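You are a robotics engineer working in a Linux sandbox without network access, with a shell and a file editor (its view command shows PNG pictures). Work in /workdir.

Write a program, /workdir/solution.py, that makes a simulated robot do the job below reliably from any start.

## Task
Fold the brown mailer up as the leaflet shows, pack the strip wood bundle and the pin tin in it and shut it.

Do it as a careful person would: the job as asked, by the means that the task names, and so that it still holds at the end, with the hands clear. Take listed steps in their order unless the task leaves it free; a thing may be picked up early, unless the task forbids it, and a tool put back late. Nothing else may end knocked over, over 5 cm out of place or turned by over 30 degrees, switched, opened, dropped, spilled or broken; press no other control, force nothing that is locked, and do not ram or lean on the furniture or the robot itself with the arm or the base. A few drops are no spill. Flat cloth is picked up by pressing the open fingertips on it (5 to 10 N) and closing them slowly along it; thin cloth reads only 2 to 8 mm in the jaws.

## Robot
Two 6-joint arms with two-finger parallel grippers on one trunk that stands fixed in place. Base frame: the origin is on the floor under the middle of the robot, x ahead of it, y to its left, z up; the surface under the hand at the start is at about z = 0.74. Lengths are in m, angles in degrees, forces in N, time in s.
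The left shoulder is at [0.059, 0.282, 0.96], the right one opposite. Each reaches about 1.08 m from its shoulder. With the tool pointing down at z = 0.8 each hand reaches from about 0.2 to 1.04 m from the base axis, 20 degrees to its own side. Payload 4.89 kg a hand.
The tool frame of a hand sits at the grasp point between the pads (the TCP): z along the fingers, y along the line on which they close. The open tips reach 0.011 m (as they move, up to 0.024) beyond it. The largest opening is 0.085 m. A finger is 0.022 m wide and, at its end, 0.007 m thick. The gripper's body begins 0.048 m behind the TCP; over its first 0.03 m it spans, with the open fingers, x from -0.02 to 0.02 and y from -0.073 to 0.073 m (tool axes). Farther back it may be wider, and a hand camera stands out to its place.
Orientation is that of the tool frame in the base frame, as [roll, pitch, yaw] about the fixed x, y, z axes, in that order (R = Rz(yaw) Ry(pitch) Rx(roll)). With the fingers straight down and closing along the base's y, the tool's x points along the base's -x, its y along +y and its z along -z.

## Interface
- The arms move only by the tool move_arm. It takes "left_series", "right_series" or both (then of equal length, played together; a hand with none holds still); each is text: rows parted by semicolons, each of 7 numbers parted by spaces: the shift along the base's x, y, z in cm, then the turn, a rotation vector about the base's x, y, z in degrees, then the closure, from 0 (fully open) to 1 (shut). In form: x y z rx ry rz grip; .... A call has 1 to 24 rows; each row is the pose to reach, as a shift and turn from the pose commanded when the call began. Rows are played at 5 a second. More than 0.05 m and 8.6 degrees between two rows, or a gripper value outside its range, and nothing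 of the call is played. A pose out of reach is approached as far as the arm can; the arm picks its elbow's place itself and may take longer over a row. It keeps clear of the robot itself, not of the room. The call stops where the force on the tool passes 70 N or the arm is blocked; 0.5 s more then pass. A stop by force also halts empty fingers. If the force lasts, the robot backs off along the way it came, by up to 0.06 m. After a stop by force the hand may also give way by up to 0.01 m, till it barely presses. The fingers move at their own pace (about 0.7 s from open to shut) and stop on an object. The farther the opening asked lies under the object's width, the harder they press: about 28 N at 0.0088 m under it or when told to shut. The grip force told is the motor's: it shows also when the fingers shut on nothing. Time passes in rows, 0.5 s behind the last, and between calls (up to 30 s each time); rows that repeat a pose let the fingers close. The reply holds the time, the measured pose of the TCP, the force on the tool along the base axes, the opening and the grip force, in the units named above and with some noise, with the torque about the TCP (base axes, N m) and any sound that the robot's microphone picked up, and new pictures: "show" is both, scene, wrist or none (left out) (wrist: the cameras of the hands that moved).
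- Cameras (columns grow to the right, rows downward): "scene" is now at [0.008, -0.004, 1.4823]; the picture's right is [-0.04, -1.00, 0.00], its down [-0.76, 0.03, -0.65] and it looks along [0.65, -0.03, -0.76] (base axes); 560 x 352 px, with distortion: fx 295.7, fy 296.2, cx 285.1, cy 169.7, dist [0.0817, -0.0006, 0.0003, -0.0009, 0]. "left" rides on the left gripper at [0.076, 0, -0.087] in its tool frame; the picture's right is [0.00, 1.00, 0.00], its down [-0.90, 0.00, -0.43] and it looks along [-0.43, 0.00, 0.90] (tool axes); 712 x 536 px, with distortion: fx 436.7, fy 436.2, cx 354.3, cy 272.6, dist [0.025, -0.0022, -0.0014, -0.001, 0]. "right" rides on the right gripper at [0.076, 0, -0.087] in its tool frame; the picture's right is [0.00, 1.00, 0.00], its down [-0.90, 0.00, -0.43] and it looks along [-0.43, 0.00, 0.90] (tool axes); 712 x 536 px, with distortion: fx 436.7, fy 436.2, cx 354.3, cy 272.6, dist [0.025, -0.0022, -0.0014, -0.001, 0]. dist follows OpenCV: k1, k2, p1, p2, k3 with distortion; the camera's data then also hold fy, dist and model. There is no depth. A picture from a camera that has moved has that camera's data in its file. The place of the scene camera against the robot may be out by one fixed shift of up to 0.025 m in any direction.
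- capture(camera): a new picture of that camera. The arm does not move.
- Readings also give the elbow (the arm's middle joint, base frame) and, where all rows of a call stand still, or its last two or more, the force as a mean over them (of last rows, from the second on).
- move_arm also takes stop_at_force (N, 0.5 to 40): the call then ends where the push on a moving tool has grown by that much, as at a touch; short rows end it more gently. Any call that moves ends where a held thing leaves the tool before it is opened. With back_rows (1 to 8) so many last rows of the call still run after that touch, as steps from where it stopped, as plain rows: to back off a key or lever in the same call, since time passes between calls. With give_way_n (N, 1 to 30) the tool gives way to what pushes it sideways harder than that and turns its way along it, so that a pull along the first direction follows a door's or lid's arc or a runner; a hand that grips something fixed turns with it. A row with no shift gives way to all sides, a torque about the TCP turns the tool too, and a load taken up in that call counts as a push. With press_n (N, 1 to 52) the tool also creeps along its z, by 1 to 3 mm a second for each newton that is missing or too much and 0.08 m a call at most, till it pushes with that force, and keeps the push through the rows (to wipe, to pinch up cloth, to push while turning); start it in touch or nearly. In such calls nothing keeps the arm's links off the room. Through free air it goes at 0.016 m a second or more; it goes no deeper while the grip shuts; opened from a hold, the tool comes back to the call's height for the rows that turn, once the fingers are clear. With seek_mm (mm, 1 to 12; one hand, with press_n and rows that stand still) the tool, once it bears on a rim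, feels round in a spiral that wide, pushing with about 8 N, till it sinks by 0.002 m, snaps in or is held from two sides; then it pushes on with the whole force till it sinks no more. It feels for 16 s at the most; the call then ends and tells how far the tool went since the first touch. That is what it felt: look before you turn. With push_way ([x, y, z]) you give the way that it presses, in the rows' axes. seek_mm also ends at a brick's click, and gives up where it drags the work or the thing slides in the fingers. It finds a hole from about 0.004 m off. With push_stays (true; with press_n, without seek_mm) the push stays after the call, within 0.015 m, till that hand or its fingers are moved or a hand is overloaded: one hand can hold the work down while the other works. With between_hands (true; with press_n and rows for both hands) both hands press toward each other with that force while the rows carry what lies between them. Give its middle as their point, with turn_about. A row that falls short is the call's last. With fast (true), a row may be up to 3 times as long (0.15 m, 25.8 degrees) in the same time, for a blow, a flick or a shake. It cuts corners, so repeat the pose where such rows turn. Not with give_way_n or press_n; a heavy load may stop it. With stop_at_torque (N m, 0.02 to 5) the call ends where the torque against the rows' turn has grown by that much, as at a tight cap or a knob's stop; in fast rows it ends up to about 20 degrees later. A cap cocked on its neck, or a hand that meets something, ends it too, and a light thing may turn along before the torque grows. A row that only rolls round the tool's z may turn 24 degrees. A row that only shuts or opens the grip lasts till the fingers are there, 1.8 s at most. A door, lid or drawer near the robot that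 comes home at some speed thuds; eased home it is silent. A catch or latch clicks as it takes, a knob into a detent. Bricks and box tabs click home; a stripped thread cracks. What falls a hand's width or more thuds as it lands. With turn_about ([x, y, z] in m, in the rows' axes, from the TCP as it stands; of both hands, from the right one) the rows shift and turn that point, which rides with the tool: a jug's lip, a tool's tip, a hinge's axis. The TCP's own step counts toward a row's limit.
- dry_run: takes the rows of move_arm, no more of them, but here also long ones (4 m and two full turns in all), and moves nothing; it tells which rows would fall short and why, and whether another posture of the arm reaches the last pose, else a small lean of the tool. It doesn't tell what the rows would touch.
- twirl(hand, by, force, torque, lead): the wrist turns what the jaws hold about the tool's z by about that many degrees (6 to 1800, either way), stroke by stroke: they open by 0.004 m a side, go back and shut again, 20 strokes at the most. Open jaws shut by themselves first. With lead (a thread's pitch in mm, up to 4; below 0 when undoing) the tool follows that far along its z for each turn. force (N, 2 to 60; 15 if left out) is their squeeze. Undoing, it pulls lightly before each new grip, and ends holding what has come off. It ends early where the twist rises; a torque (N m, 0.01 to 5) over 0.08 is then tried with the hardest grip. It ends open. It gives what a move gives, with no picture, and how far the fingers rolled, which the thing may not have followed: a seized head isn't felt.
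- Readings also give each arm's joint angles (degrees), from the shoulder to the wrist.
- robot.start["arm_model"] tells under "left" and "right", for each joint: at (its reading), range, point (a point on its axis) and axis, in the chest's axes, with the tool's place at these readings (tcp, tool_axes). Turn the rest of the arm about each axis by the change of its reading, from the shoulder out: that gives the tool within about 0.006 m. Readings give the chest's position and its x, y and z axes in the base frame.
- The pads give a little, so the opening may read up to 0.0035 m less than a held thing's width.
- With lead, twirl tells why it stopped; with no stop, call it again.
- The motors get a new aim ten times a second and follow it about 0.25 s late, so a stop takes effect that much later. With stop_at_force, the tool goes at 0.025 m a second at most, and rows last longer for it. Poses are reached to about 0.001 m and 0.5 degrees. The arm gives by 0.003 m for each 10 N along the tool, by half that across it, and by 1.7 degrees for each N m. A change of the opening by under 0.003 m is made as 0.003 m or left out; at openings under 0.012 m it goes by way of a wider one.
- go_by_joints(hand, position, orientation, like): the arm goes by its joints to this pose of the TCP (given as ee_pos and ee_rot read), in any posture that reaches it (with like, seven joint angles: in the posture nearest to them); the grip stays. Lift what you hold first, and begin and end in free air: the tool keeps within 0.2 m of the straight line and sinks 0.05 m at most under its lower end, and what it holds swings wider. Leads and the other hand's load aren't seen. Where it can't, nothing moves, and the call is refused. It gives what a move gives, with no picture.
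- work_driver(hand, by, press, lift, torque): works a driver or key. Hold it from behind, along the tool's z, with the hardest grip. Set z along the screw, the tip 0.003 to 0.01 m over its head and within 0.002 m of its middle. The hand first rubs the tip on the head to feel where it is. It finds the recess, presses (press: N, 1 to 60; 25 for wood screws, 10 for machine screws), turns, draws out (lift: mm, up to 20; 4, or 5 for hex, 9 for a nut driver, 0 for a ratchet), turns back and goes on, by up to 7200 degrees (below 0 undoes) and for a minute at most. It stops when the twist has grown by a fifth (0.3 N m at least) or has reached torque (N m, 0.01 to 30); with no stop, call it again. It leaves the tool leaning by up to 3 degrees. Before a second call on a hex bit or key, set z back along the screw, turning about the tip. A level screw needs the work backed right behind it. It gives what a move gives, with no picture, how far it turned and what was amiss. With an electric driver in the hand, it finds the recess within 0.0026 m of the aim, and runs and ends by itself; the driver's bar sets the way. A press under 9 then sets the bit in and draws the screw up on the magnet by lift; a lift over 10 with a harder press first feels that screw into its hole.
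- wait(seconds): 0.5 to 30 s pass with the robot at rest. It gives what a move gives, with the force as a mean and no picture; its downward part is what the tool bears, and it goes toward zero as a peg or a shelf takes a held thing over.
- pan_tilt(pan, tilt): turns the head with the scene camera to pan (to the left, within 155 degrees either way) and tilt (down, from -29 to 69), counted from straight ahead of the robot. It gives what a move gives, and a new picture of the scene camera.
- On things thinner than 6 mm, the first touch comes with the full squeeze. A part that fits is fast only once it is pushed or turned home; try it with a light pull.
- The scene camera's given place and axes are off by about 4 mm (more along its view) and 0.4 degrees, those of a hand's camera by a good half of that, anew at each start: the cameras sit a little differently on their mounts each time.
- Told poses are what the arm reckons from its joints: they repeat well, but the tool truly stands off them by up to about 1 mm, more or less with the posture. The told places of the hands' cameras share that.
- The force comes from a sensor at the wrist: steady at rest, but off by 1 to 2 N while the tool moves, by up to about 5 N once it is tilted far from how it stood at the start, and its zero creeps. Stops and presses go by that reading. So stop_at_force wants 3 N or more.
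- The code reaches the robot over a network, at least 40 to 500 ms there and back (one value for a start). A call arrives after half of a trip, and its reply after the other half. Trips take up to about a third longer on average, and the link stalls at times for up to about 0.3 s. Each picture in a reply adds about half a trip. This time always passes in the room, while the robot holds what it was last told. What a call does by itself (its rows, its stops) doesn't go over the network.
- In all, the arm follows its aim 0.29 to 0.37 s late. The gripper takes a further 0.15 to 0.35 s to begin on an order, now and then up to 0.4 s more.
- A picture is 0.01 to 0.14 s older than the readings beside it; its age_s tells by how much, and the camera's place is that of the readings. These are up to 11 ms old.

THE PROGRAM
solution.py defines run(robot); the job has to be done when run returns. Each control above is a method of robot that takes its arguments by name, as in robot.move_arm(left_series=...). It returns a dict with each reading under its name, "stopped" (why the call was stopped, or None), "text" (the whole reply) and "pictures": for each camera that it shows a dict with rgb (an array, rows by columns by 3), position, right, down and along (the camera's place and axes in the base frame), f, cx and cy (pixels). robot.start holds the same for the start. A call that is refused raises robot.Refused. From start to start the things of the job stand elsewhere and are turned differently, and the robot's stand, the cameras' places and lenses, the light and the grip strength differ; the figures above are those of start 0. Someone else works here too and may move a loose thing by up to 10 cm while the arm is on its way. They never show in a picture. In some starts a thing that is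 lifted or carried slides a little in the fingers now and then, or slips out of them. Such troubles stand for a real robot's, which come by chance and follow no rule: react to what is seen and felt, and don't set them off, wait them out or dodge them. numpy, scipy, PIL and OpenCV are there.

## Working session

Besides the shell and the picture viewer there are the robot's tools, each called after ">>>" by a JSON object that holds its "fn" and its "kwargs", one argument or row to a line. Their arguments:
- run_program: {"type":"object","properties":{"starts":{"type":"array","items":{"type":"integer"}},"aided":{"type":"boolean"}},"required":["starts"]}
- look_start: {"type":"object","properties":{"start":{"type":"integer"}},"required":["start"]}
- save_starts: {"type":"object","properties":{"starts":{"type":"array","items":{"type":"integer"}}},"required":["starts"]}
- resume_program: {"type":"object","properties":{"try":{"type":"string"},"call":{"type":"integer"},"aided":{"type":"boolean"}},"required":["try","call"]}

Start 0 reads:
time_s: 0.0
left_ee_pos: [0.6504, 0.2824, 1.0708]
left_ee_rot: [-180.0, 0.1, 180.0]
left_contact_force: [0.0, 0.0, 0.0]
left_torque: [0.0, 0.0, 0.0]
left_opening: 0.0851
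left_finger_force: 0.0
left_joint angles: [0.3, 14.1, 0.0, 84.6, 98.8, 90.0, 0.4]
left_elbow: [0.1641, 0.4121, 1.3721]
right_ee_pos: [0.5589, -0.2664, 1.0565]
right_ee_rot: [180.0, 0.0, -180.0]
right_contact_force: [0.0, 0.0, 0.0]
right_torque: [0.0, 0.0, 0.0]
right_opening: 0.0851
right_finger_force: 0.0
right_joint angles: [2.2, 2.9, 0.0, 99.7, 102.7, 90.0, 2.2]
right_elbow: [0.0821, -0.412, 1.384]
chest position: [0.0001, 0.0001, 0.9599]
chest axes: [[1.0, 0.0, 0.0], [0.0, 1.0, 0.0], [0.0, 0.0, 1.0]]
head pan, tilt: [-2.4, 49.8]
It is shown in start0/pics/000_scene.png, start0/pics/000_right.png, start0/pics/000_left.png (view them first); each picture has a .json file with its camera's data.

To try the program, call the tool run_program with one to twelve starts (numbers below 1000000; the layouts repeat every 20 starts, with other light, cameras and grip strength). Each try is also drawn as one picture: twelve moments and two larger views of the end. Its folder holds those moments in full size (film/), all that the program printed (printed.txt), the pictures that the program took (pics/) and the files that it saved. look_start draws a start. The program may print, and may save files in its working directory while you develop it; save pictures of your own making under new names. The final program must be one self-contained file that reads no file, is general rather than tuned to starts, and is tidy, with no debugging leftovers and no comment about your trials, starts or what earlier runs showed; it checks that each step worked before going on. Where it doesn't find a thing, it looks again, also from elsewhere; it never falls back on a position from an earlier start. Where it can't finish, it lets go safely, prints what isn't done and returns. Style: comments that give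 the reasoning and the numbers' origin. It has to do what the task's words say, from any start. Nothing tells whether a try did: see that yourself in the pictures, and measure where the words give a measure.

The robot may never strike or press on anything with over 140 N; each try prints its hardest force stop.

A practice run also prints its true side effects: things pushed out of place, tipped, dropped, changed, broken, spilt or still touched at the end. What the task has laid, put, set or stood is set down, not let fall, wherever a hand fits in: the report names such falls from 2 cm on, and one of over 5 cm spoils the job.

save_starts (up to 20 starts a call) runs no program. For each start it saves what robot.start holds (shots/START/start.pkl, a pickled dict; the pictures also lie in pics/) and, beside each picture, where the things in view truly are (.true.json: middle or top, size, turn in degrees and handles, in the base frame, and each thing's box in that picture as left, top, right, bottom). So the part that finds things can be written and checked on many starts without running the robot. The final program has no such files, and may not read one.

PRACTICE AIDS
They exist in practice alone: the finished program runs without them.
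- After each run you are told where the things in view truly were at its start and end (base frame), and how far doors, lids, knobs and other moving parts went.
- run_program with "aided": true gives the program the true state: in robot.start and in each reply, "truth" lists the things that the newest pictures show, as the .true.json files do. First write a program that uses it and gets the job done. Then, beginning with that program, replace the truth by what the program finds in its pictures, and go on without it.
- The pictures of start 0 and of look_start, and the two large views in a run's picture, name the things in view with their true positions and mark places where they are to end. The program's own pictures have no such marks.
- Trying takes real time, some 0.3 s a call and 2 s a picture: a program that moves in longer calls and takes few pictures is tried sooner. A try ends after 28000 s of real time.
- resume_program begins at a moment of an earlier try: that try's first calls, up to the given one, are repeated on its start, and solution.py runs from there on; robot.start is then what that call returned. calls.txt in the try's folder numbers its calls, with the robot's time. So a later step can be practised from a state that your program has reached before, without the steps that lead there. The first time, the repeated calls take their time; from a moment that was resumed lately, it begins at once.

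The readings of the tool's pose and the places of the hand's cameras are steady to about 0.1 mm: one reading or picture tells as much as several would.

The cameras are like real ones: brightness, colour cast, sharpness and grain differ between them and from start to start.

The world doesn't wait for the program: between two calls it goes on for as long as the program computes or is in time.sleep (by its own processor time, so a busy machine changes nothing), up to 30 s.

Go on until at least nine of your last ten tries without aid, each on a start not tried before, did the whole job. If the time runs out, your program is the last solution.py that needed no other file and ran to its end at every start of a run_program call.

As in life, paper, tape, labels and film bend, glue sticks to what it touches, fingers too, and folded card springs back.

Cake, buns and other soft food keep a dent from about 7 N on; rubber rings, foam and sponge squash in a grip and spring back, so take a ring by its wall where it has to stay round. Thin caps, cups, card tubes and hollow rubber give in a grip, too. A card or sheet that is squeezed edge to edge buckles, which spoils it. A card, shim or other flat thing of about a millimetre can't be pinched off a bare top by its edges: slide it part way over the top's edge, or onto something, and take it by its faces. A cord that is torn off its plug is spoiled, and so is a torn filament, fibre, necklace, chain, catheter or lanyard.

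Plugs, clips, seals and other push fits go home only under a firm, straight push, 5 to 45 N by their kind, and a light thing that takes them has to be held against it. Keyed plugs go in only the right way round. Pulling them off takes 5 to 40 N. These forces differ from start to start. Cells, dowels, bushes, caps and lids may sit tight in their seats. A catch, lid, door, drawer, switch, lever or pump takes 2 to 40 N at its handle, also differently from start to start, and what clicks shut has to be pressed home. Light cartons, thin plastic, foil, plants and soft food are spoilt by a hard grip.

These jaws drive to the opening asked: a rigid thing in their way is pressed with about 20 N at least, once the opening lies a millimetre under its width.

```bash
cd /workdir; ls -laR . | head -50; for f in start0/pics/*.json; do echo $f; cat $f; echo; done; nproc; free -g; python3 --version
```

```text
.:
total 16
drwxr-xr-x  4 agent agent 4096 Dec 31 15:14 .
drwxr-xr-x 22 root  root  4096 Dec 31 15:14 ..
drwxr-xr-x  2 agent agent 4096 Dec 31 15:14 pics
drwxr-xr-x  3 agent agent 4096 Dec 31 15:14 start0

./pics:
total 8
drwxr-xr-x 2 agent agent 4096 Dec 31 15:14 .
drwxr-xr-x 4 agent agent 4096 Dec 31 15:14 ..

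./start0:
total 12
drwxr-xr-x 3 agent agent 4096 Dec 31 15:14 .
drwxr-xr-x 4 agent agent 4096 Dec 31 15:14 ..
drwxr-xr-x 2 agent agent 4096 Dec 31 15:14 pics

./start0/pics:
total 1288
drwxr-xr-x 2 agent agent   4096 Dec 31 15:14 .
drwxr-xr-x 3 agent agent   4096 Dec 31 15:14 ..
-rw-r--r-- 1 agent agent    273 Jan  1  1970 000_left.json
-rw-r--r-- 1 agent agent 423351 Jan  1  1970 000_left.png
-rw-r--r-- 1 agent agent    271 Jan  1  1970 000_right.json
-rw-r--r-- 1 agent agent 529363 Jan  1  1970 000_right.png
-rw-r--r-- 1 agent agent    274 Jan  1  1970 000_scene.json
-rw-r--r-- 1 agent agent 339037 Jan  1  1970 000_scene.png
start0/pics/000_left.json
{"position": [0.5746, 0.2815, 1.1578], "right": [-0.0007, 1.0, 0.0001], "down": [0.9022, 0.0007, 0.4314], "along": [0.4314, 0.0005, -0.9022], "f": 436.7, "cx": 354.3, "cy": 272.6, "fy": 436.2, "dist": [0.025, -0.0022, -0.0014, -0.001, 0], "model": "radial", "age_s": 0.023}
start0/pics/000_right.json
{"position": [0.4825, -0.2674, 1.1429], "right": [-0.0006, 1.0, 0.0013], "down": [0.9024, 0.0, 0.4308], "along": [0.4308, 0.0014, -0.9024], "f": 436.7, "cx": 354.3, "cy": 272.6, "fy": 436.2, "dist": [0.025, -0.0022, -0.0014, -0.001, 0], "model": "radial", "age_s": 0.033}
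start0/pics/000_scene.json
{"position": [0.008, -0.004, 1.4823], "right": [-0.042, -0.9991, 0.0], "down": [-0.763, 0.0321, -0.6456], "along": [0.645, -0.0271, -0.7637], "f": 295.7, "cx": 285.1, "cy": 169.7, "fy": 296.2, "dist": [0.0817, -0.0006, 0.0003, -0.0009, 0], "model": "radial", "age_s": 0.043}
2
               total        used        free      shared  buff/cache   available
Mem:               3           0           3           0           0           3
Swap:              0           0           0
Python 3.13.15
```

View /workdir/start0/pics/000_scene.png

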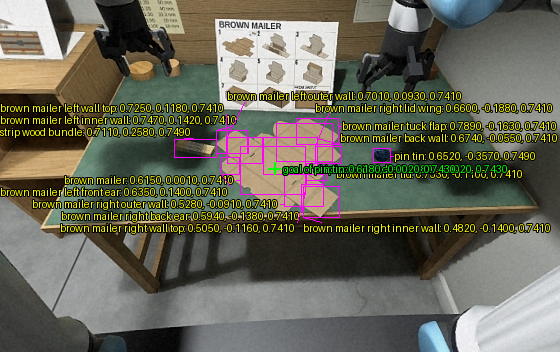

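View /workdir/start0/pics/000_right.png

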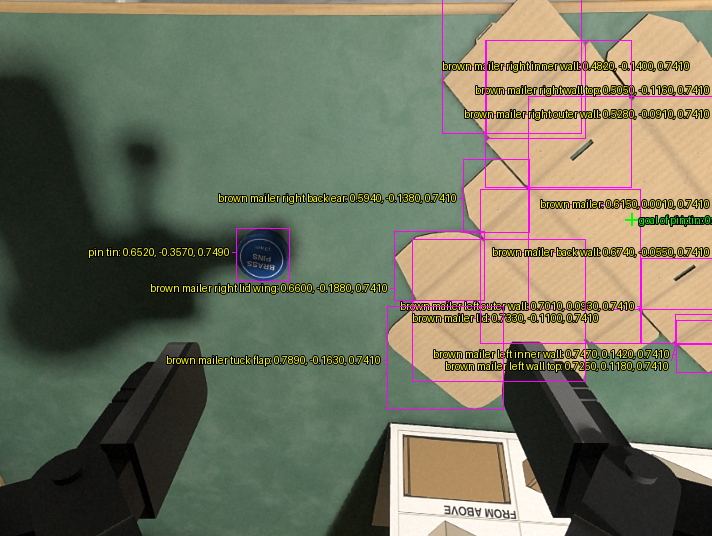

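View /workdir/start0/pics/000_left.png

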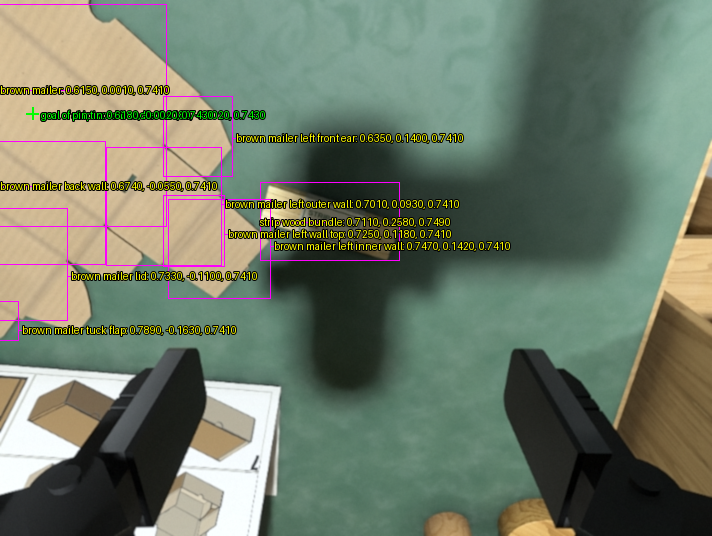

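>>> {"fn": "save_starts", "kwargs": {
  "starts": [0,1,2,3,4,5,6,7,8,9,10,11,12,13,14,15,16,17,18,19]
}}

```text
shots/0: start.pkl, pics/000_scene.true.json, pics/000_right.true.json, pics/000_left.true.json
shots/1: start.pkl, pics/000_scene.true.json, pics/000_right.true.json, pics/000_left.true.json
shots/2: start.pkl, pics/000_scene.true.json, pics/000_right.true.json, pics/000_left.true.json
shots/3: start.pkl, pics/000_scene.true.json, pics/000_right.true.json, pics/000_left.true.json
shots/4: start.pkl, pics/000_scene.true.json, pics/000_right.true.json, pics/000_left.true.json
shots/5: start.pkl, pics/000_scene.true.json, pics/000_right.true.json, pics/000_left.true.json
shots/6: start.pkl, pics/000_scene.true.json, pics/000_right.true.json, pics/000_left.true.json
shots/7: start.pkl, pics/000_scene.true.json, pics/000_right.true.json, pics/000_left.true.json
shots/8: start.pkl, pics/000_scene.true.json, pics/000_right.true.json, pics/000_left.true.json
shots/9: start.pkl, pics/000_scene.true.json, pics/000_right.true.json, pics/000_left.true.json
shots/10: start.pkl, pics/000_scene.true.json, pics/000_right.true.json, pics/000_left.true.json
shots/11: start.pkl, pics/000_scene.true.json, pics/000_right.true.json, pics/000_left.true.json
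shots/12: start.pkl, pics/000_scene.true.json, pics/000_right.true.json, pics/000_left.true.json
shots/13: start.pkl, pics/000_scene.true.json, pics/000_right.true.json, pics/000_left.true.json
shots/14: start.pkl, pics/000_scene.true.json, pics/000_right.true.json, pics/000_left.true.json
shots/15: start.pkl, pics/000_scene.true.json, pics/000_right.true.json, pics/000_left.true.json
shots/16: start.pkl, pics/000_scene.true.json, pics/000_right.true.json, pics/000_left.true.json
shots/17: start.pkl, pics/000_scene.true.json, pics/000_right.true.json, pics/000_left.true.json
shots/18: start.pkl, pics/000_scene.true.json, pics/000_right.true.json, pics/000_left.true.json
shots/19: start.pkl, pics/000_scene.true.json, pics/000_right.true.json, pics/000_left.true.json
```

```bash
cd /workdir; ls shots/0/pics; python3 -c "
import json
d=json.load(open('shots/0/pics/000_scene.true.json'))
print(type(d))
for t in (d if isinstance(d,list) else d.items()): print(t)
"; python3 -c "
import pickle
d=pickle.load(open('shots/0/start.pkl','rb'))
for k,v in d.items():
    if k!='pictures': print(k,v)
print({k:{kk:(vv if kk!='rgb' else vv.shape) for kk,vv in v.items()} for k,v in d['pictures'].items()})
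"; pip list 2>/dev/null
```

```text
000_left.json
000_left.png
000_left.true.json
000_right.json
000_right.png
000_right.true.json
000_scene.json
000_scene.png
000_scene.true.json
<class 'dict'>
('time_s', 0.0)
('things', [{'name': 'brown mailer', 'centre': [0.615, 0.001, 0.741], 'size': [0.191, 0.103, 0.003], 'yaw': -133.0, 'tilt': 0, 'foot_top_z': [0.74, 0.743], 'box': [240, 146, 305, 194]}, {'name': 'strip wood bundle', 'centre': [0.711, 0.258, 0.749], 'size': [0.13, 0.036, 0.017], 'yaw': 72.0, 'tilt': 0, 'foot_top_z': [0.74, 0.757], 'box': [174, 139, 216, 157]}, {'name': 'brown mailer inside', 'top': [0.618, -0.002, 0.743], 'size': [0.147, 0.076], 'yaw': -133.0}, {'name': 'pin tin', 'centre': [0.652, -0.357, 0.749], 'size': [0.05, 0.05, 0.018], 'yaw': -101.0, 'tilt': 0, 'foot_top_z': [0.74, 0.758], 'box': [373, 148, 390, 162]}, {'name': 'brown mailer right lid wing', 'centre': [0.66, -0.188, 0.741], 'handles': [[0.652, -0.211, 0.741]], 'moves': 'turns', 'axis': [-0.73, 0.69, 0.0], 'pivot': [0.674, -0.171, 0.741], 'now': 0.0, 'shut_open': [90.0, 0.0], 'box': [315, 146, 341, 163]}, {'name': 'brown mailer right back ear', 'centre': [0.594, -0.138, 0.741], 'handles': [[0.58, -0.148, 0.741]], 'moves': 'turns', 'axis': [-0.73, 0.69, 0.0], 'pivot': [0.611, -0.123, 0.741], 'now': 0.0, 'shut_open': [90.0, 0.0], 'box': [306, 163, 326, 180]}, {'name': 'brown mailer right inner wall', 'centre': [0.482, -0.14, 0.741], 'handles': [[0.467, -0.156, 0.741]], 'moves': 'turns', 'axis': [-0.73, 0.69, 0.0], 'pivot': [0.502, -0.118, 0.741], 'now': -0.0, 'shut_open': [90.0, 0.0], 'box': [303, 186, 339, 217]}, {'name': 'brown mailer right wall top', 'centre': [0.505, -0.116, 0.741], 'moves': 'turns', 'axis': [-0.73, 0.69, 0.0], 'pivot': [0.507, -0.113, 0.741], 'now': -0.0, 'shut_open': [90.0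, 0.0], 'box': [301, 184, 323, 206]}, {'name': 'brown mailer left front ear', 'centre': [0.635, 0.14, 0.741], 'handles': [[0.649, 0.15, 0.741]], 'moves': 'turns', 'axis': [0.73, -0.69, 0.0], 'pivot': [0.618, 0.125, 0.741], 'now': -0.0, 'shut_open': [90.0, 0.0], 'box': [221, 157, 239, 174]}, {'name': 'brown mailer right outer wall', 'centre': [0.528, -0.091, 0.741], 'moves': 'turns', 'axis': [-0.73, 0.69, 0.0], 'pivot': [0.549, -0.069, 0.741], 'now': -0.0, 'shut_open': [90.0, 0.0], 'box': [284, 174, 323, 206]}, {'name': 'brown mailer left inner wall', 'centre': [0.747, 0.142, 0.741], 'handles': [[0.763, 0.158, 0.741]], 'moves': 'turns', 'axis': [0.73, -0.69, 0.0], 'pivot': [0.727, 0.12, 0.741], 'now': -0.0, 'shut_open': [90.0, 0.0], 'box': [216, 130, 247, 153]}, {'name': 'brown mailer left wall top', 'centre': [0.725, 0.118, 0.741], 'moves': 'turns', 'axis': [0.73, -0.69, 0.0], 'pivot': [0.722, 0.115, 0.741], 'now': -0.0, 'shut_open': [90.0, 0.0], 'box': [226, 137, 248, 153]}, {'name': 'brown mailer left outer wall', 'centre': [0.701, 0.093, 0.741], 'moves': 'turns', 'axis': [0.73, -0.69, 0.0], 'pivot': [0.68, 0.071, 0.741], 'now': -0.0, 'shut_open': [90.0, 0.0], 'box': [227, 137, 262, 163]}, {'name': 'brown mailer lid', 'centre': [0.733, -0.11, 0.741], 'moves': 'turns', 'axis': [-0.69, -0.73, 0.0], 'pivot': [0.696, -0.076, 0.741], 'now': -0.0, 'shut_open': [90.0, 0.0], 'box': [276, 123, 332, 161]}, {'name': 'brown mailer back wall', 'centre': [0.674, -0.055, 0.741], 'moves': 'turns', 'axis': [-0.69, -0.73, 0.0], 'pivot': [0.652, -0.034, 0.741], 'now': -0.0, 'shut_open': [90.0, 0.0], 'box': [263, 137, 317, 174]}, {'name': 'brown mailer tuck flap', 'centre': [0.789, -0.163, 0.741], 'handles': [[0.803, -0.176, 0.741]], 'moves': 'turns', 'axis': [-0.69, -0.73, 0.0], 'pivot':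 [0.769, -0.144, 0.741], 'now': -0.0, 'shut_open': [90.0, 0.0], 'box': [296, 118, 338, 144]}])
stopped None
text time_s: 0.0
left_ee_pos: [0.6504, 0.2824, 1.0708]
left_ee_rot: [-180.0, 0.1, 180.0]
left_contact_force: [0.0, 0.0, 0.0]
left_torque: [0.0, 0.0, 0.0]
left_opening: 0.0851
left_finger_force: 0.0
left_joint angles: [0.3, 14.1, 0.0, 84.6, 98.8, 90.0, 0.4]
left_elbow: [0.1641, 0.4121, 1.3721]
right_ee_pos: [0.5589, -0.2664, 1.0565]
right_ee_rot: [180.0, 0.0, -180.0]
right_contact_force: [0.0, 0.0, 0.0]
right_torque: [0.0, 0.0, 0.0]
right_opening: 0.0851
right_finger_force: 0.0
right_joint angles: [2.2, 2.9, 0.0, 99.7, 102.7, 90.0, 2.2]
right_elbow: [0.0821, -0.412, 1.384]
chest position: [0.0001, 0.0001, 0.9599]
chest axes: [[1.0, 0.0, 0.0], [0.0, 1.0, 0.0], [0.0, 0.0, 1.0]]
head pan, tilt: [-2.4, 49.8]
time_s 0.0
left_ee_pos [0.6504, 0.2824, 1.0708]
left_ee_rot [-180.0, 0.1, 180.0]
left_contact_force [0.0, 0.0, 0.0]
left_torque [0.0, 0.0, 0.0]
left_opening 0.0851
left_finger_force 0.0
left_joint angles [0.3, 14.1, 0.0, 84.6, 98.8, 90.0, 0.4]
left_elbow [0.1641, 0.4121, 1.3721]
right_ee_pos [0.5589, -0.2664, 1.0565]
right_ee_rot [180.0, 0.0, -180.0]
right_contact_force [0.0, 0.0, 0.0]
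right_torque [0.0, 0.0, 0.0]
right_opening 0.0851
right_finger_force 0.0
right_joint angles [2.2, 2.9, 0.0, 99.7, 102.7, 90.0, 2.2]
right_elbow [0.0821, -0.412, 1.384]
chest position [0.0001, 0.0001, 0.9599]
chest axes [[1.0, 0.0, 0.0], [0.0, 1.0, 0.0], [0.0, 0.0, 1.0]]
head pan, tilt [-2.4, 49.8]
arm_model {'left': {'at': [0.33, 14.12, 0.0, 84.59, 98.77, 89.96, 0.37], 'range': [[-170.0, 170.0], [-95.0, 112.0], [0.0, 0.0], [2.0, 164.0], [-66.0, 273.0], [-170.0, 170.0], [-175.0, 175.0]], 'point': [[0.06, 0.42, 0.0], [0.0592, 0.282, 0.0], [0.0592, 0.282, 0.0], [0.1636, 0.4124, 0.4122], [0.5511, 0.4101, 0.3528], [0.5504, 0.2831, 0.3528], [0.6505, 0.2825, 0.2529]], 'axis': [[0.0, 0.0, -1.0], [0.0058, 1.0, 0.0], [0.0, 0.0, 0.0], [0.0058, 1.0, 0.0], [-0.0058, -1.0, 0.0], [1.0, -0.0058, 0.001], [-0.001, 0.0007, 1.0]], 'slides': [False, False, False, False, False, False, False], 'tcp': [0.6506, 0.2824, 0.1108], 'tool_axes': [[-1.0, -0.0006, -0.001], [-0.0006, 1.0, -0.0007], [0.001, -0.0007, -1.0]]}, 'right': {'at': [2.23, 2.95, 0.0, 99.7, 102.65, 89.97, 2.22], 'range': [[-170.0, 170.0], [-95.0, 112.0], [0.0, 0.0], [2.0, 164.0], [-66.0, 273.0], [-170.0, 170.0], [-175.0, 175.0]], 'point': [[0.06, -0.42, 0.0], [0.0546, -0.2821, 0.0], [0.0546, -0.2821, 0.0], [0.0816, -0.4122, 0.4244], [0.4638, -0.3973, 0.3386], [0.4588, -0.2704, 0.3386], [0.5588, -0.2665, 0.2386]], 'axis': [[0.0, 0.0, 1.0], [-0.0389, 0.9992, 0.0], [0.0, 0.0, 0.0], [-0.0389, 0.9992, 0.0], [0.0389, -0.9992, 0.0], [-0.9992, -0.0389, -0.0001], [0.0001, 0.0005, -1.0]], 'slides': [False, False, False, False, False, False, False], 'tcp': [0.5588, -0.2664, 0.0966], 'tool_axes': [[-1.0, -0.0001, -0.0001], [-0.0001, 1.0, 0.0005], [0.0001, 0.0005, -1.0]]}}
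{'scene': {'position': array([ 0.008 , -0.004 ,  1.4823]), 'right': array([-0.042 , -0.9991,  0.    ]), 'down': array([-0.763 ,  0.0321, -0.6456]), 'along': array([ 0.645 , -0.0271, -0.7637]), 'f': 295.7, 'cx': 285.1, 'cy': 169.7, 'fy': 296.2, 'dist': array([ 0.0817, -0.0006,  0.0003, -0.0009,  0.    ]), 'model': 'radial', 'age_s': 0.043, 'rgb': (352, 560, 3)}, 'right': {'position': array([ 0.4825, -0.2674,  1.1429]), 'right': array([-6.0e-04,  1.0e+00,  1.3e-03]), 'down': array([0.9024, 0.    , 0.4308]), 'along': array([ 0.4308,  0.0014, -0.9024]), 'f': 436.7, 'cx': 354.3, 'cy': 272.6, 'fy': 436.2, 'dist': array([ 0.025 , -0.0022, -0.0014, -0.001 ,  0.    ]), 'model': 'radial', 'age_s': 0.033, 'rgb': (536, 712, 3)}, 'left': {'position': array([0.5746, 0.2815, 1.1578]), 'right': array([-7.e-04,  1.e+00,  1.e-04]), 'down': array([9.022e-01, 7.000e-04, 4.314e-01]), 'along': array([ 4.314e-01,  5.000e-04, -9.022e-01]), 'f': 436.7, 'cx': 354.3, 'cy': 272.6, 'fy': 436.2, 'dist': array([ 0.025 , -0.0022, -0.0014, -0.001 ,  0.    ]), 'model': 'radial', 'age_s': 0.023, 'rgb': (536, 712, 3)}}
```

```bash
cd /workdir; mkdir -p tmp; python3 -c "
from PIL import Image
for g in range(2):
    W=Image.new('RGB',(560*3,352*4))
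    for i in range(10):
        im=Image.open(f'shots/{g*10+i}/pics/000_scene.png')
        W.paste(im,((i%3)*560,(i//3)*352))
    W.save(f'tmp/m{g}.png')
"
```

```text
(no output)
```

View /workdir/tmp/m0.png

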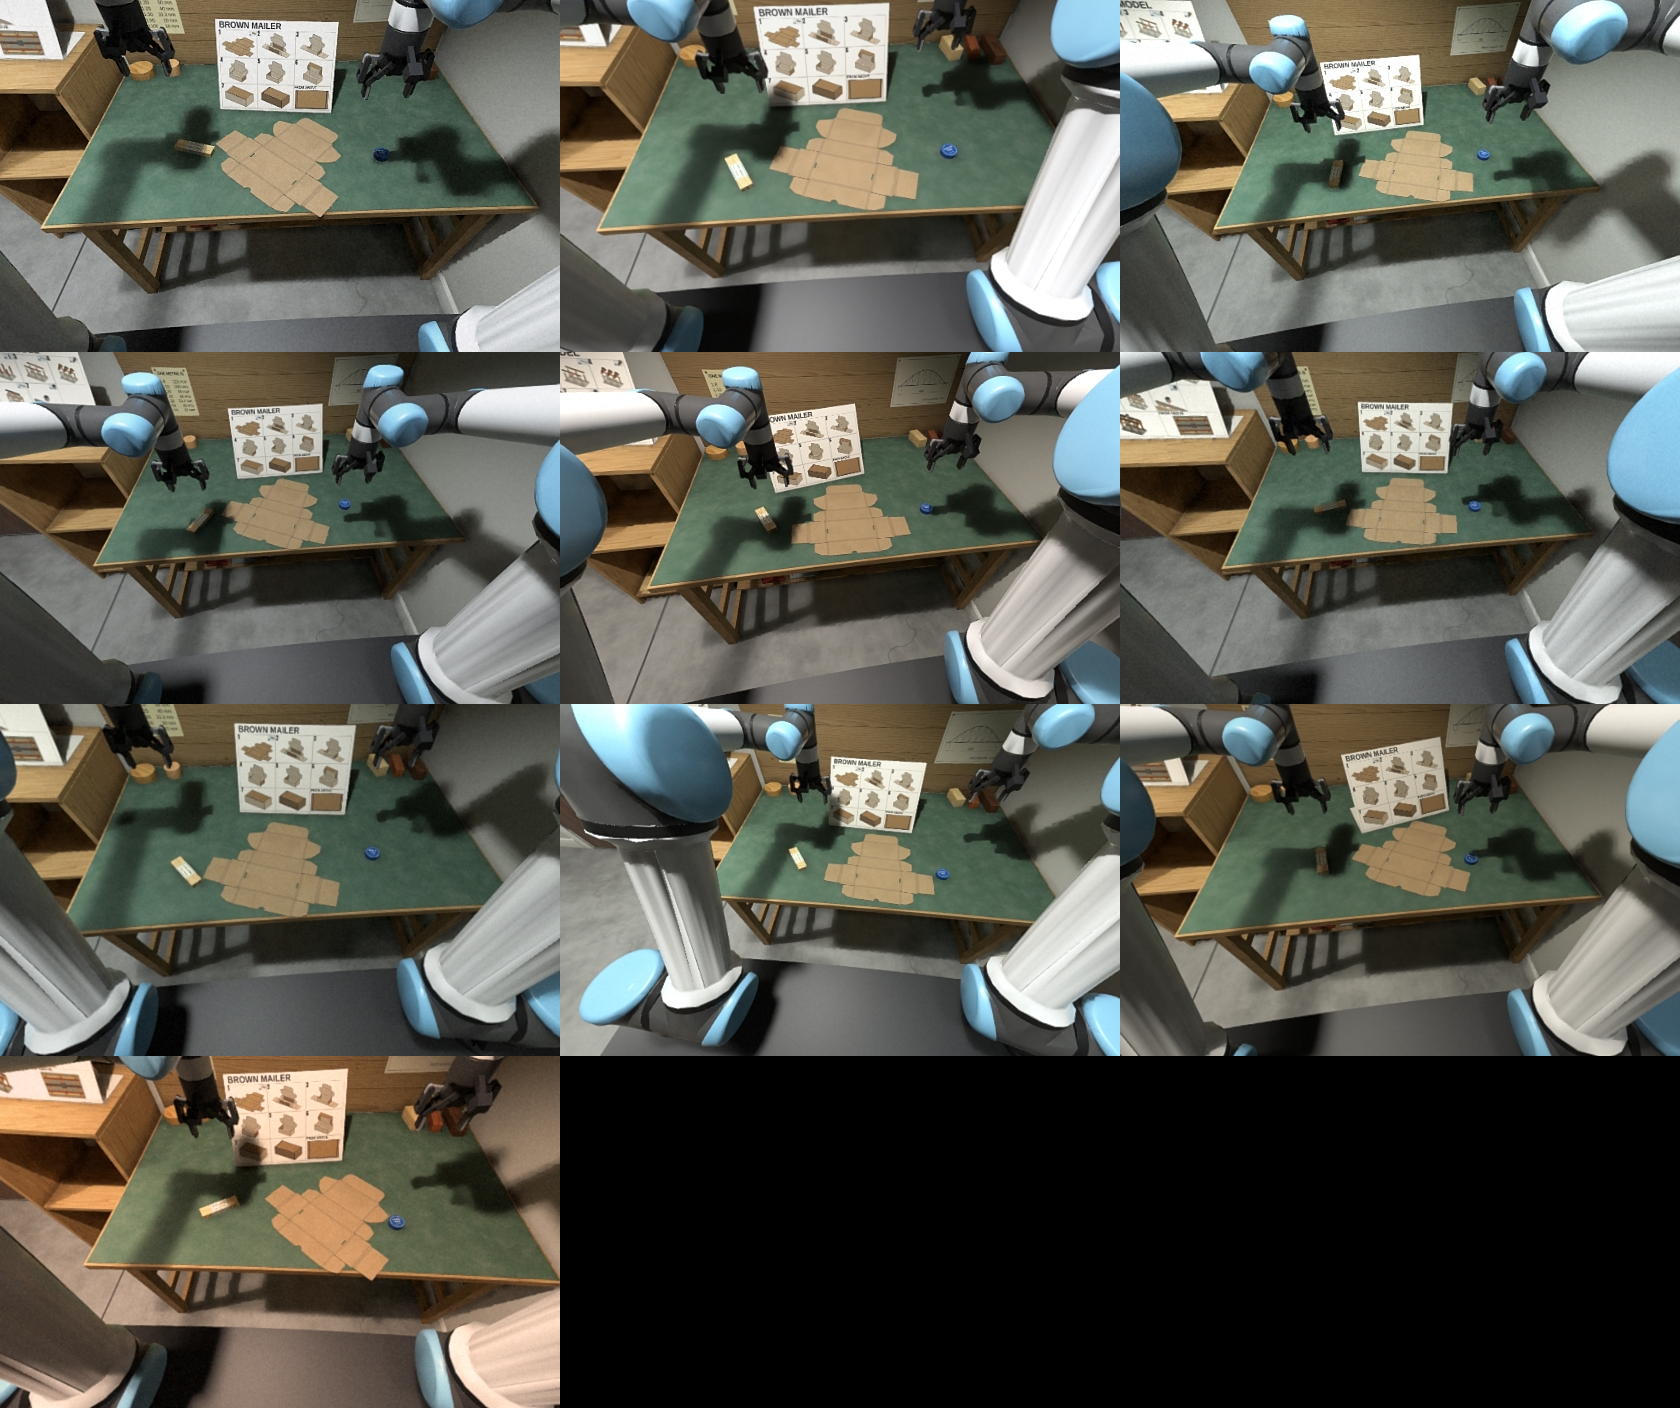

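View /workdir/tmp/m1.png

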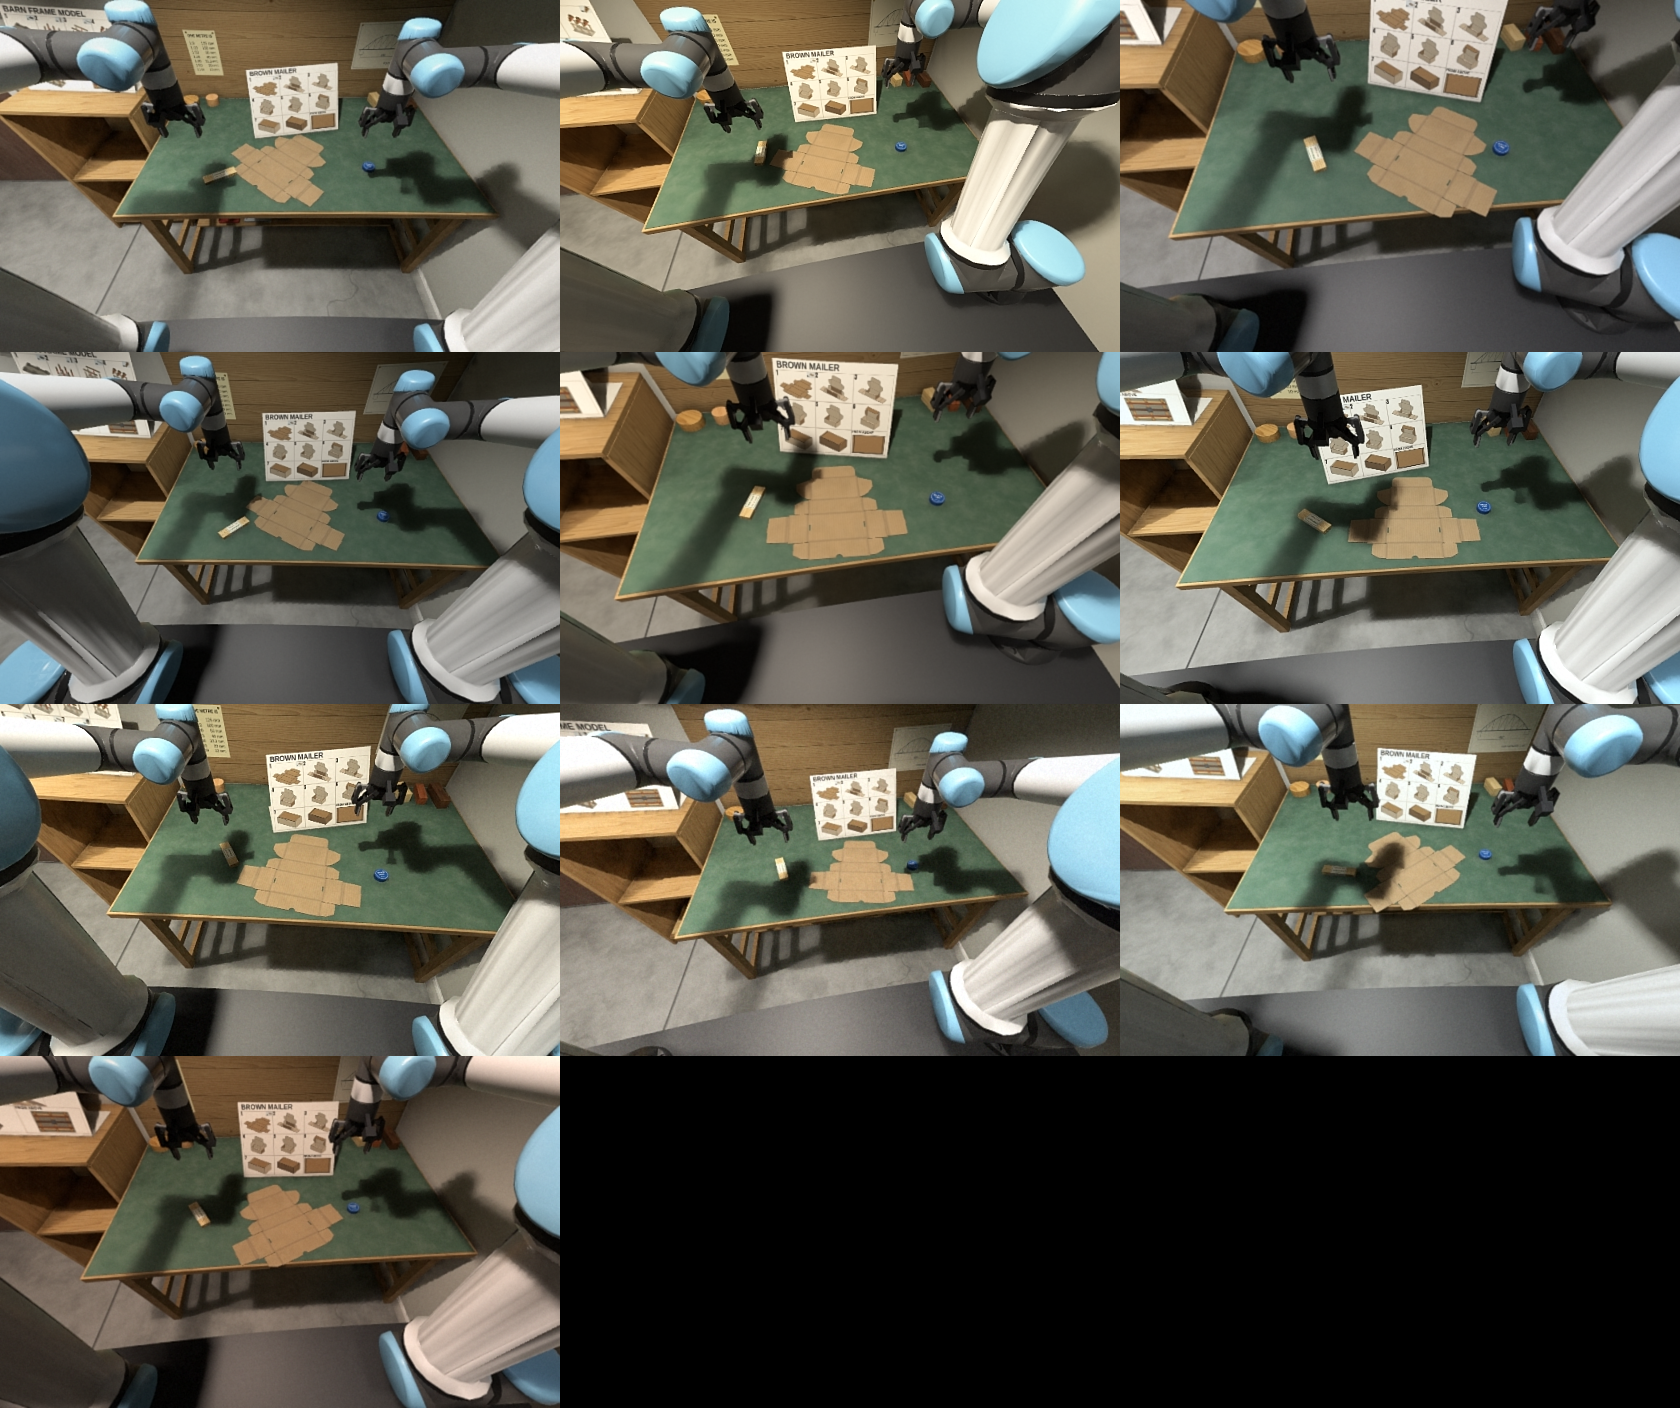

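```bash
cd /workdir; python3 -c "
import json,pickle
names=set()
for s in range(20):
    T={}
    for c in ['scene','left','right']:
        for t in json.load(open(f'shots/{s}/pics/000_{c}.true.json'))['things']: T[t['name']]=t
    names|=set(T)
    st=pickle.load(open(f'shots/{s}/start.pkl','rb'))
    f=lambda n:(T[n]['centre'],T[n]['size'],T[n]['yaw']) if n in T else None
    print(s,f('brown mailer'),f('strip wood bundle'),f('pin tin'), T['brown mailer inside']['size'])
    print('    ',st['left_ee_pos'],st['right_ee_pos'],st['chest position'],st['pictures']['scene']['position'],st['pictures']['scene']['f'],st['pictures']['left']['f'],st['pictures']['left']['rgb'].shape,st['pictures']['scene']['rgb'].shape)
print(sorted(names))
"; python3 -c "
import scipy,cv2,numpy,PIL;print(scipy.__version__,cv2.__version__,numpy.__version__,PIL.__version__)"; python3 -c "import matplotlib"; python3 -c "import mujoco"; which gcc g++
```

```text
0 ([0.615, 0.001, 0.741], [0.191, 0.103, 0.003], -133.0) ([0.711, 0.258, 0.749], [0.13, 0.036, 0.017], 72.0) ([0.652, -0.357, 0.749], [0.05, 0.05, 0.018], -101.0) [0.147, 0.076]
     [0.6504, 0.2824, 1.0708] [0.5589, -0.2664, 1.0565] [0.0001, 0.0001, 0.9599] [ 0.008  -0.004   1.4823] 295.7 436.7 (536, 712, 3) (352, 560, 3)
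1 ([0.487, -0.027, 0.741], [0.191, 0.103, 0.003], -107.0) ([0.497, 0.285, 0.749], [0.13, 0.036, 0.017], -151.0) ([0.54, -0.362, 0.749], [0.05, 0.05, 0.018], -68.0) [0.147, 0.076]
     [0.5827, 0.2204, 0.9871] [0.711, -0.2969, 1.0] [0.0, 0.0002, 0.9599] [ 1.1000e-03 -4.7000e-03  1.4742e+00] 284.3 436.7 (536, 712, 3) (352, 560, 3)
2 ([0.632, -0.118, 0.741], [0.191, 0.103, 0.003], -107.0) ([0.672, 0.195, 0.749], [0.13, 0.036, 0.017], -5.0) ([0.699, -0.416, 0.749], [0.05, 0.05, 0.018], -120.0) [0.147, 0.076]
     [0.6664, 0.1835, 0.9793] [0.5215, -0.3366, 1.078] [0.0001, -0.0002, 0.96] [ 0.009  -0.0123  1.4847] 239.9 436.7 (536, 712, 3) (352, 560, 3)
3 ([0.637, -0.011, 0.741], [0.191, 0.103, 0.003], -114.0) ([0.659, 0.284, 0.749], [0.13, 0.036, 0.017], -28.0) ([0.7, -0.321, 0.749], [0.05, 0.05, 0.018], -100.0) [0.147, 0.076]
     [0.5946, 0.254, 0.9797] [0.569, -0.2661, 0.9938] [-0.0001, 0.0003, 0.9602] [ 0.0079 -0.0081  1.4826] 233.0 436.7 (536, 712, 3) (352, 560, 3)
4 ([0.635, -0.137, 0.741], [0.191, 0.103, 0.003], -92.0) ([0.724, 0.182, 0.749], [0.13, 0.036, 0.017], 26.0) ([0.698, -0.461, 0.749], [0.05, 0.05, 0.018], -95.0) [0.147, 0.076]
     [0.6474, 0.1154, 0.9813] [0.613, -0.4178, 1.0183] [0.0, 0.0, 0.9598] [ 0.0101 -0.0139  1.4864] 252.0 436.7 (536, 712, 3) (352, 560, 3)
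5 ([0.632, -0.063, 0.741], [0.191, 0.103, 0.003], -102.0) ([0.733, 0.231, 0.749], [0.13, 0.036, 0.017], 104.0) ([0.669, -0.379, 0.749], [0.05, 0.05, 0.018], -61.0) [0.147, 0.076]
     [0.6418, 0.197, 1.08] [0.6284, -0.2853, 1.0463] [-0.0001, -0.0, 0.96] [ 0.0077 -0.01    1.4824] 231.7 436.7 (536, 712, 3) (352, 560, 3)
6 ([0.479, 0.011, 0.741], [0.191, 0.103, 0.003], -108.0) ([0.529, 0.29, 0.749], [0.13, 0.036, 0.017], -141.0) ([0.562, -0.349, 0.749], [0.05, 0.05, 0.018], -102.0) [0.147, 0.076]
     [0.6928, 0.3197, 1.0325] [0.624, -0.3372, 1.0535] [0.0, 0.0001, 0.9599] [ 1.1000e-03 -6.0000e-03  1.4743e+00] 258.5 436.7 (536, 712, 3) (352, 560, 3)
7 ([0.534, -0.075, 0.741], [0.191, 0.103, 0.003], -94.0) ([0.604, 0.282, 0.749], [0.13, 0.036, 0.017], -147.0) ([0.572, -0.339, 0.749], [0.05, 0.05, 0.018], -70.0) [0.147, 0.076]
     [0.697, 0.2019, 0.9859] [0.6929, -0.402, 1.0226] [-0.0, -0.0, 0.9599] [0.0042 0.0078 1.4779] 210.9 436.7 (536, 712, 3) (352, 560, 3)
8 ([0.645, -0.105, 0.741], [0.191, 0.103, 0.003], -117.0) ([0.702, 0.224, 0.749], [0.13, 0.036, 0.017], 10.0) ([0.649, -0.343, 0.749], [0.05, 0.05, 0.018], -117.0) [0.147, 0.076]
     [0.67, 0.2004, 0.9984] [0.594, -0.2913, 1.0161] [0.0001, -0.0001, 0.96] [ 0.0082 -0.0107  1.4834] 257.9 436.7 (536, 712, 3) (352, 560, 3)
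9 ([0.499, -0.092, 0.741], [0.191, 0.103, 0.003], -131.0) ([0.564, 0.256, 0.749], [0.13, 0.036, 0.017], -60.0) ([0.518, -0.335, 0.749], [0.05, 0.05, 0.018], -81.0) [0.147, 0.076]
     [0.5991, 0.2195, 1.0185] [0.5837, -0.3394, 1.0611] [-0.0, -0.0001, 0.96] [-2.0000e-04  3.3000e-03  1.4727e+00] 258.9 436.7 (536, 712, 3) (352, 560, 3)
10 ([0.698, 0.056, 0.741], [0.191, 0.103, 0.003], -131.0) ([0.669, 0.276, 0.749], [0.13, 0.036, 0.017], -63.0) ([0.712, -0.343, 0.749], [0.05, 0.05, 0.018], -103.0) [0.147, 0.076]
     [0.5636, 0.3046, 1.0482] [0.6116, -0.2887, 1.0055] [0.0003, 0.0, 0.96] [ 0.0115 -0.      1.487 ] 235.2 436.7 (536, 712, 3) (352, 560, 3)
11 ([0.55, -0.004, 0.741], [0.191, 0.103, 0.003], -115.0) ([0.673, 0.251, 0.749], [0.13, 0.036, 0.017], -5.0) ([0.594, -0.369, 0.749], [0.05, 0.05, 0.018], -116.0) [0.147, 0.076]
     [0.565, 0.2242, 0.9877] [0.6856, -0.3382, 1.0067] [-0.0001, 0.0, 0.9601] [ 0.0022 -0.016   1.4769] 210.6 436.7 (536, 712, 3) (352, 560, 3)
12 ([0.428, -0.107, 0.741], [0.191, 0.103, 0.003], -125.0) ([0.513, 0.22, 0.749], [0.13, 0.036, 0.017], 19.0) ([0.482, -0.365, 0.749], [0.05, 0.05, 0.018], -122.0) [0.147, 0.076]
     [0.5388, 0.1541, 1.0197] [0.6369, -0.4569, 0.994] [0.0001, -0.0001, 0.9602] [-0.0046 -0.0073  1.4686] 269.7 436.7 (536, 712, 3) (352, 560, 3)
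13 ([0.592, -0.023, 0.741], [0.191, 0.103, 0.003], -120.0) ([0.542, 0.222, 0.749], [0.13, 0.036, 0.017], 132.0) ([0.613, -0.415, 0.749], [0.05, 0.05, 0.018], -112.0) [0.147, 0.076]
     [0.6309, 0.2209, 0.9945] [0.6017, -0.2962, 0.9753] [0.0, -0.0002, 0.96] [0.0053 0.0017 1.4789] 212.7 436.7 (536, 712, 3) (352, 560, 3)
14 ([0.428, -0.046, 0.741], [0.191, 0.103, 0.003], -94.0) ([0.559, 0.225, 0.749], [0.13, 0.036, 0.017], -21.0) ([0.482, -0.398, 0.749], [0.05, 0.05, 0.018], -116.0) [0.147, 0.076]
     [0.5503, 0.1065, 1.014] [0.5795, -0.3989, 0.9978] [-0.0002, -0.0, 0.96] [-0.0027 -0.0121  1.471 ] 256.0 436.7 (536, 712, 3) (352, 560, 3)
15 ([0.538, -0.083, 0.741], [0.191, 0.103, 0.003], -93.0) ([0.595, 0.262, 0.749], [0.13, 0.036, 0.017], 52.0) ([0.618, -0.346, 0.749], [0.05, 0.05, 0.018], -89.0) [0.147, 0.076]
     [0.5482, 0.1168, 1.0655] [0.6285, -0.3067, 1.0226] [-0.0, 0.0, 0.9601] [ 0.0047 -0.0061  1.4784] 257.8 436.7 (536, 712, 3) (352, 560, 3)
16 ([0.538, -0.011, 0.741], [0.191, 0.103, 0.003], -100.0) ([0.669, 0.269, 0.749], [0.13, 0.036, 0.017], -150.0) ([0.592, -0.316, 0.749], [0.05, 0.05, 0.018], -80.0) [0.147, 0.076]
     [0.5902, 0.2672, 0.9818] [0.6568, -0.2325, 0.9819] [0.0001, 0.0001, 0.9599] [0.0063 0.0053 1.4802] 245.3 436.7 (536, 712, 3) (352, 560, 3)
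17 ([0.595, -0.174, 0.741], [0.191, 0.103, 0.003], -100.0) ([0.709, 0.169, 0.749], [0.13, 0.036, 0.017], -167.0) ([0.646, -0.425, 0.749], [0.05, 0.05, 0.018], -69.0) [0.147, 0.076]
     [0.5451, 0.1304, 1.0524] [0.5597, -0.3503, 0.9921] [-0.0, -0.0, 0.96] [ 0.0085 -0.0132  1.4841] 215.1 436.7 (536, 712, 3) (352, 560, 3)
18 ([0.58, -0.063, 0.741], [0.191, 0.103, 0.003], -55.0) ([0.602, 0.25, 0.749], [0.13, 0.036, 0.017], 82.0) ([0.677, -0.352, 0.749], [0.05, 0.05, 0.018], -96.0) [0.147, 0.076]
     [0.5451, 0.134, 1.0596] [0.5202, -0.3116, 1.0479] [-0.0001, -0.0, 0.9602] [ 0.0056 -0.0027  1.4793] 229.4 436.7 (536, 712, 3) (352, 560, 3)
19 ([0.527, -0.079, 0.741], [0.191, 0.103, 0.003], -65.0) ([0.632, 0.282, 0.749], [0.13, 0.036, 0.017], -148.0) ([0.624, -0.351, 0.749], [0.05, 0.05, 0.018], -85.0) [0.147, 0.076]
     [0.6128, 0.2093, 1.0404] [0.5995, -0.2611, 1.0483] [-0.0003, 0.0001, 0.96] [ 0.0036 -0.0072  1.4772] 226.5 436.7 (536, 712, 3) (352, 560, 3)
['brown mailer', 'brown mailer back wall', 'brown mailer front wall', 'brown mailer inside', 'brown mailer left back ear', 'brown mailer left front ear', 'brown mailer left inner wall', 'brown mailer left lid wing', 'brown mailer left outer wall', 'brown mailer left wall top', 'brown mailer lid', 'brown mailer right back ear', 'brown mailer right front ear', 'brown mailer right inner wall', 'brown mailer right lid wing', 'brown mailer right outer wall', 'brown mailer right wall top', 'brown mailer tuck flap', 'leaflet', 'pin tin', 'strip wood bundle']
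1.16.1 4.12.0 2.3.5 12.3.0Traceback (most recent call last):
  File "<string>", line 1, in <module>
    import matplotlib
ModuleNotFoundError: No module named 'matplotlib'
which: no gcc in (/usr/local/sbin:/usr/local/bin:/usr/sbin:/usr/bin:/sbin:/bin)
which: no g++ in (/usr/local/sbin:/usr/local/bin:/usr/sbin:/usr/bin:/sbin:/bin)
```

>>> {"fn": "look_start", "kwargs": {
  "start": 1
}}

```text
time_s: 0.0
left_ee_pos: [0.5827, 0.2204, 0.9871]
left_ee_rot: [-180.0, 0.0, -179.9]
left_contact_force: [0.0, 0.0, 0.0]
left_torque: [0.0, 0.0, 0.0]
left_opening: 0.0852
left_finger_force: 0.0
left_joint angles: [7.1, 10.9, 0.0, 101.2, 112.2, 90.0, 7.1]
left_elbow: [0.1389, 0.4031, 1.377]
right_ee_pos: [0.711, -0.2969, 1.0]
right_ee_rot: [-180.0, 0.0, -179.9]
right_contact_force: [0.0, 0.0, 0.0]
right_torque: [0.0, 0.0, 0.0]
right_opening: 0.0852
right_finger_force: 0.1
right_joint angles: [-1.0, 23.8, 0.0, 82.0, 105.8, 90.0, -1.0]
right_elbow: [0.232, -0.4159, 1.3491]
chest position: [0.0, 0.0002, 0.9599]
chest axes: [[1.0, 0.0004, 0.0], [-0.0004, 1.0, 0.0], [0.0, 0.0, 1.0]]
head pan, tilt: [-3.1, 54.9]
pictures: runs/002_start1/pics/000_scene.png, runs/002_start1/pics/000_right.png, runs/002_start1/pics/000_left.png
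```

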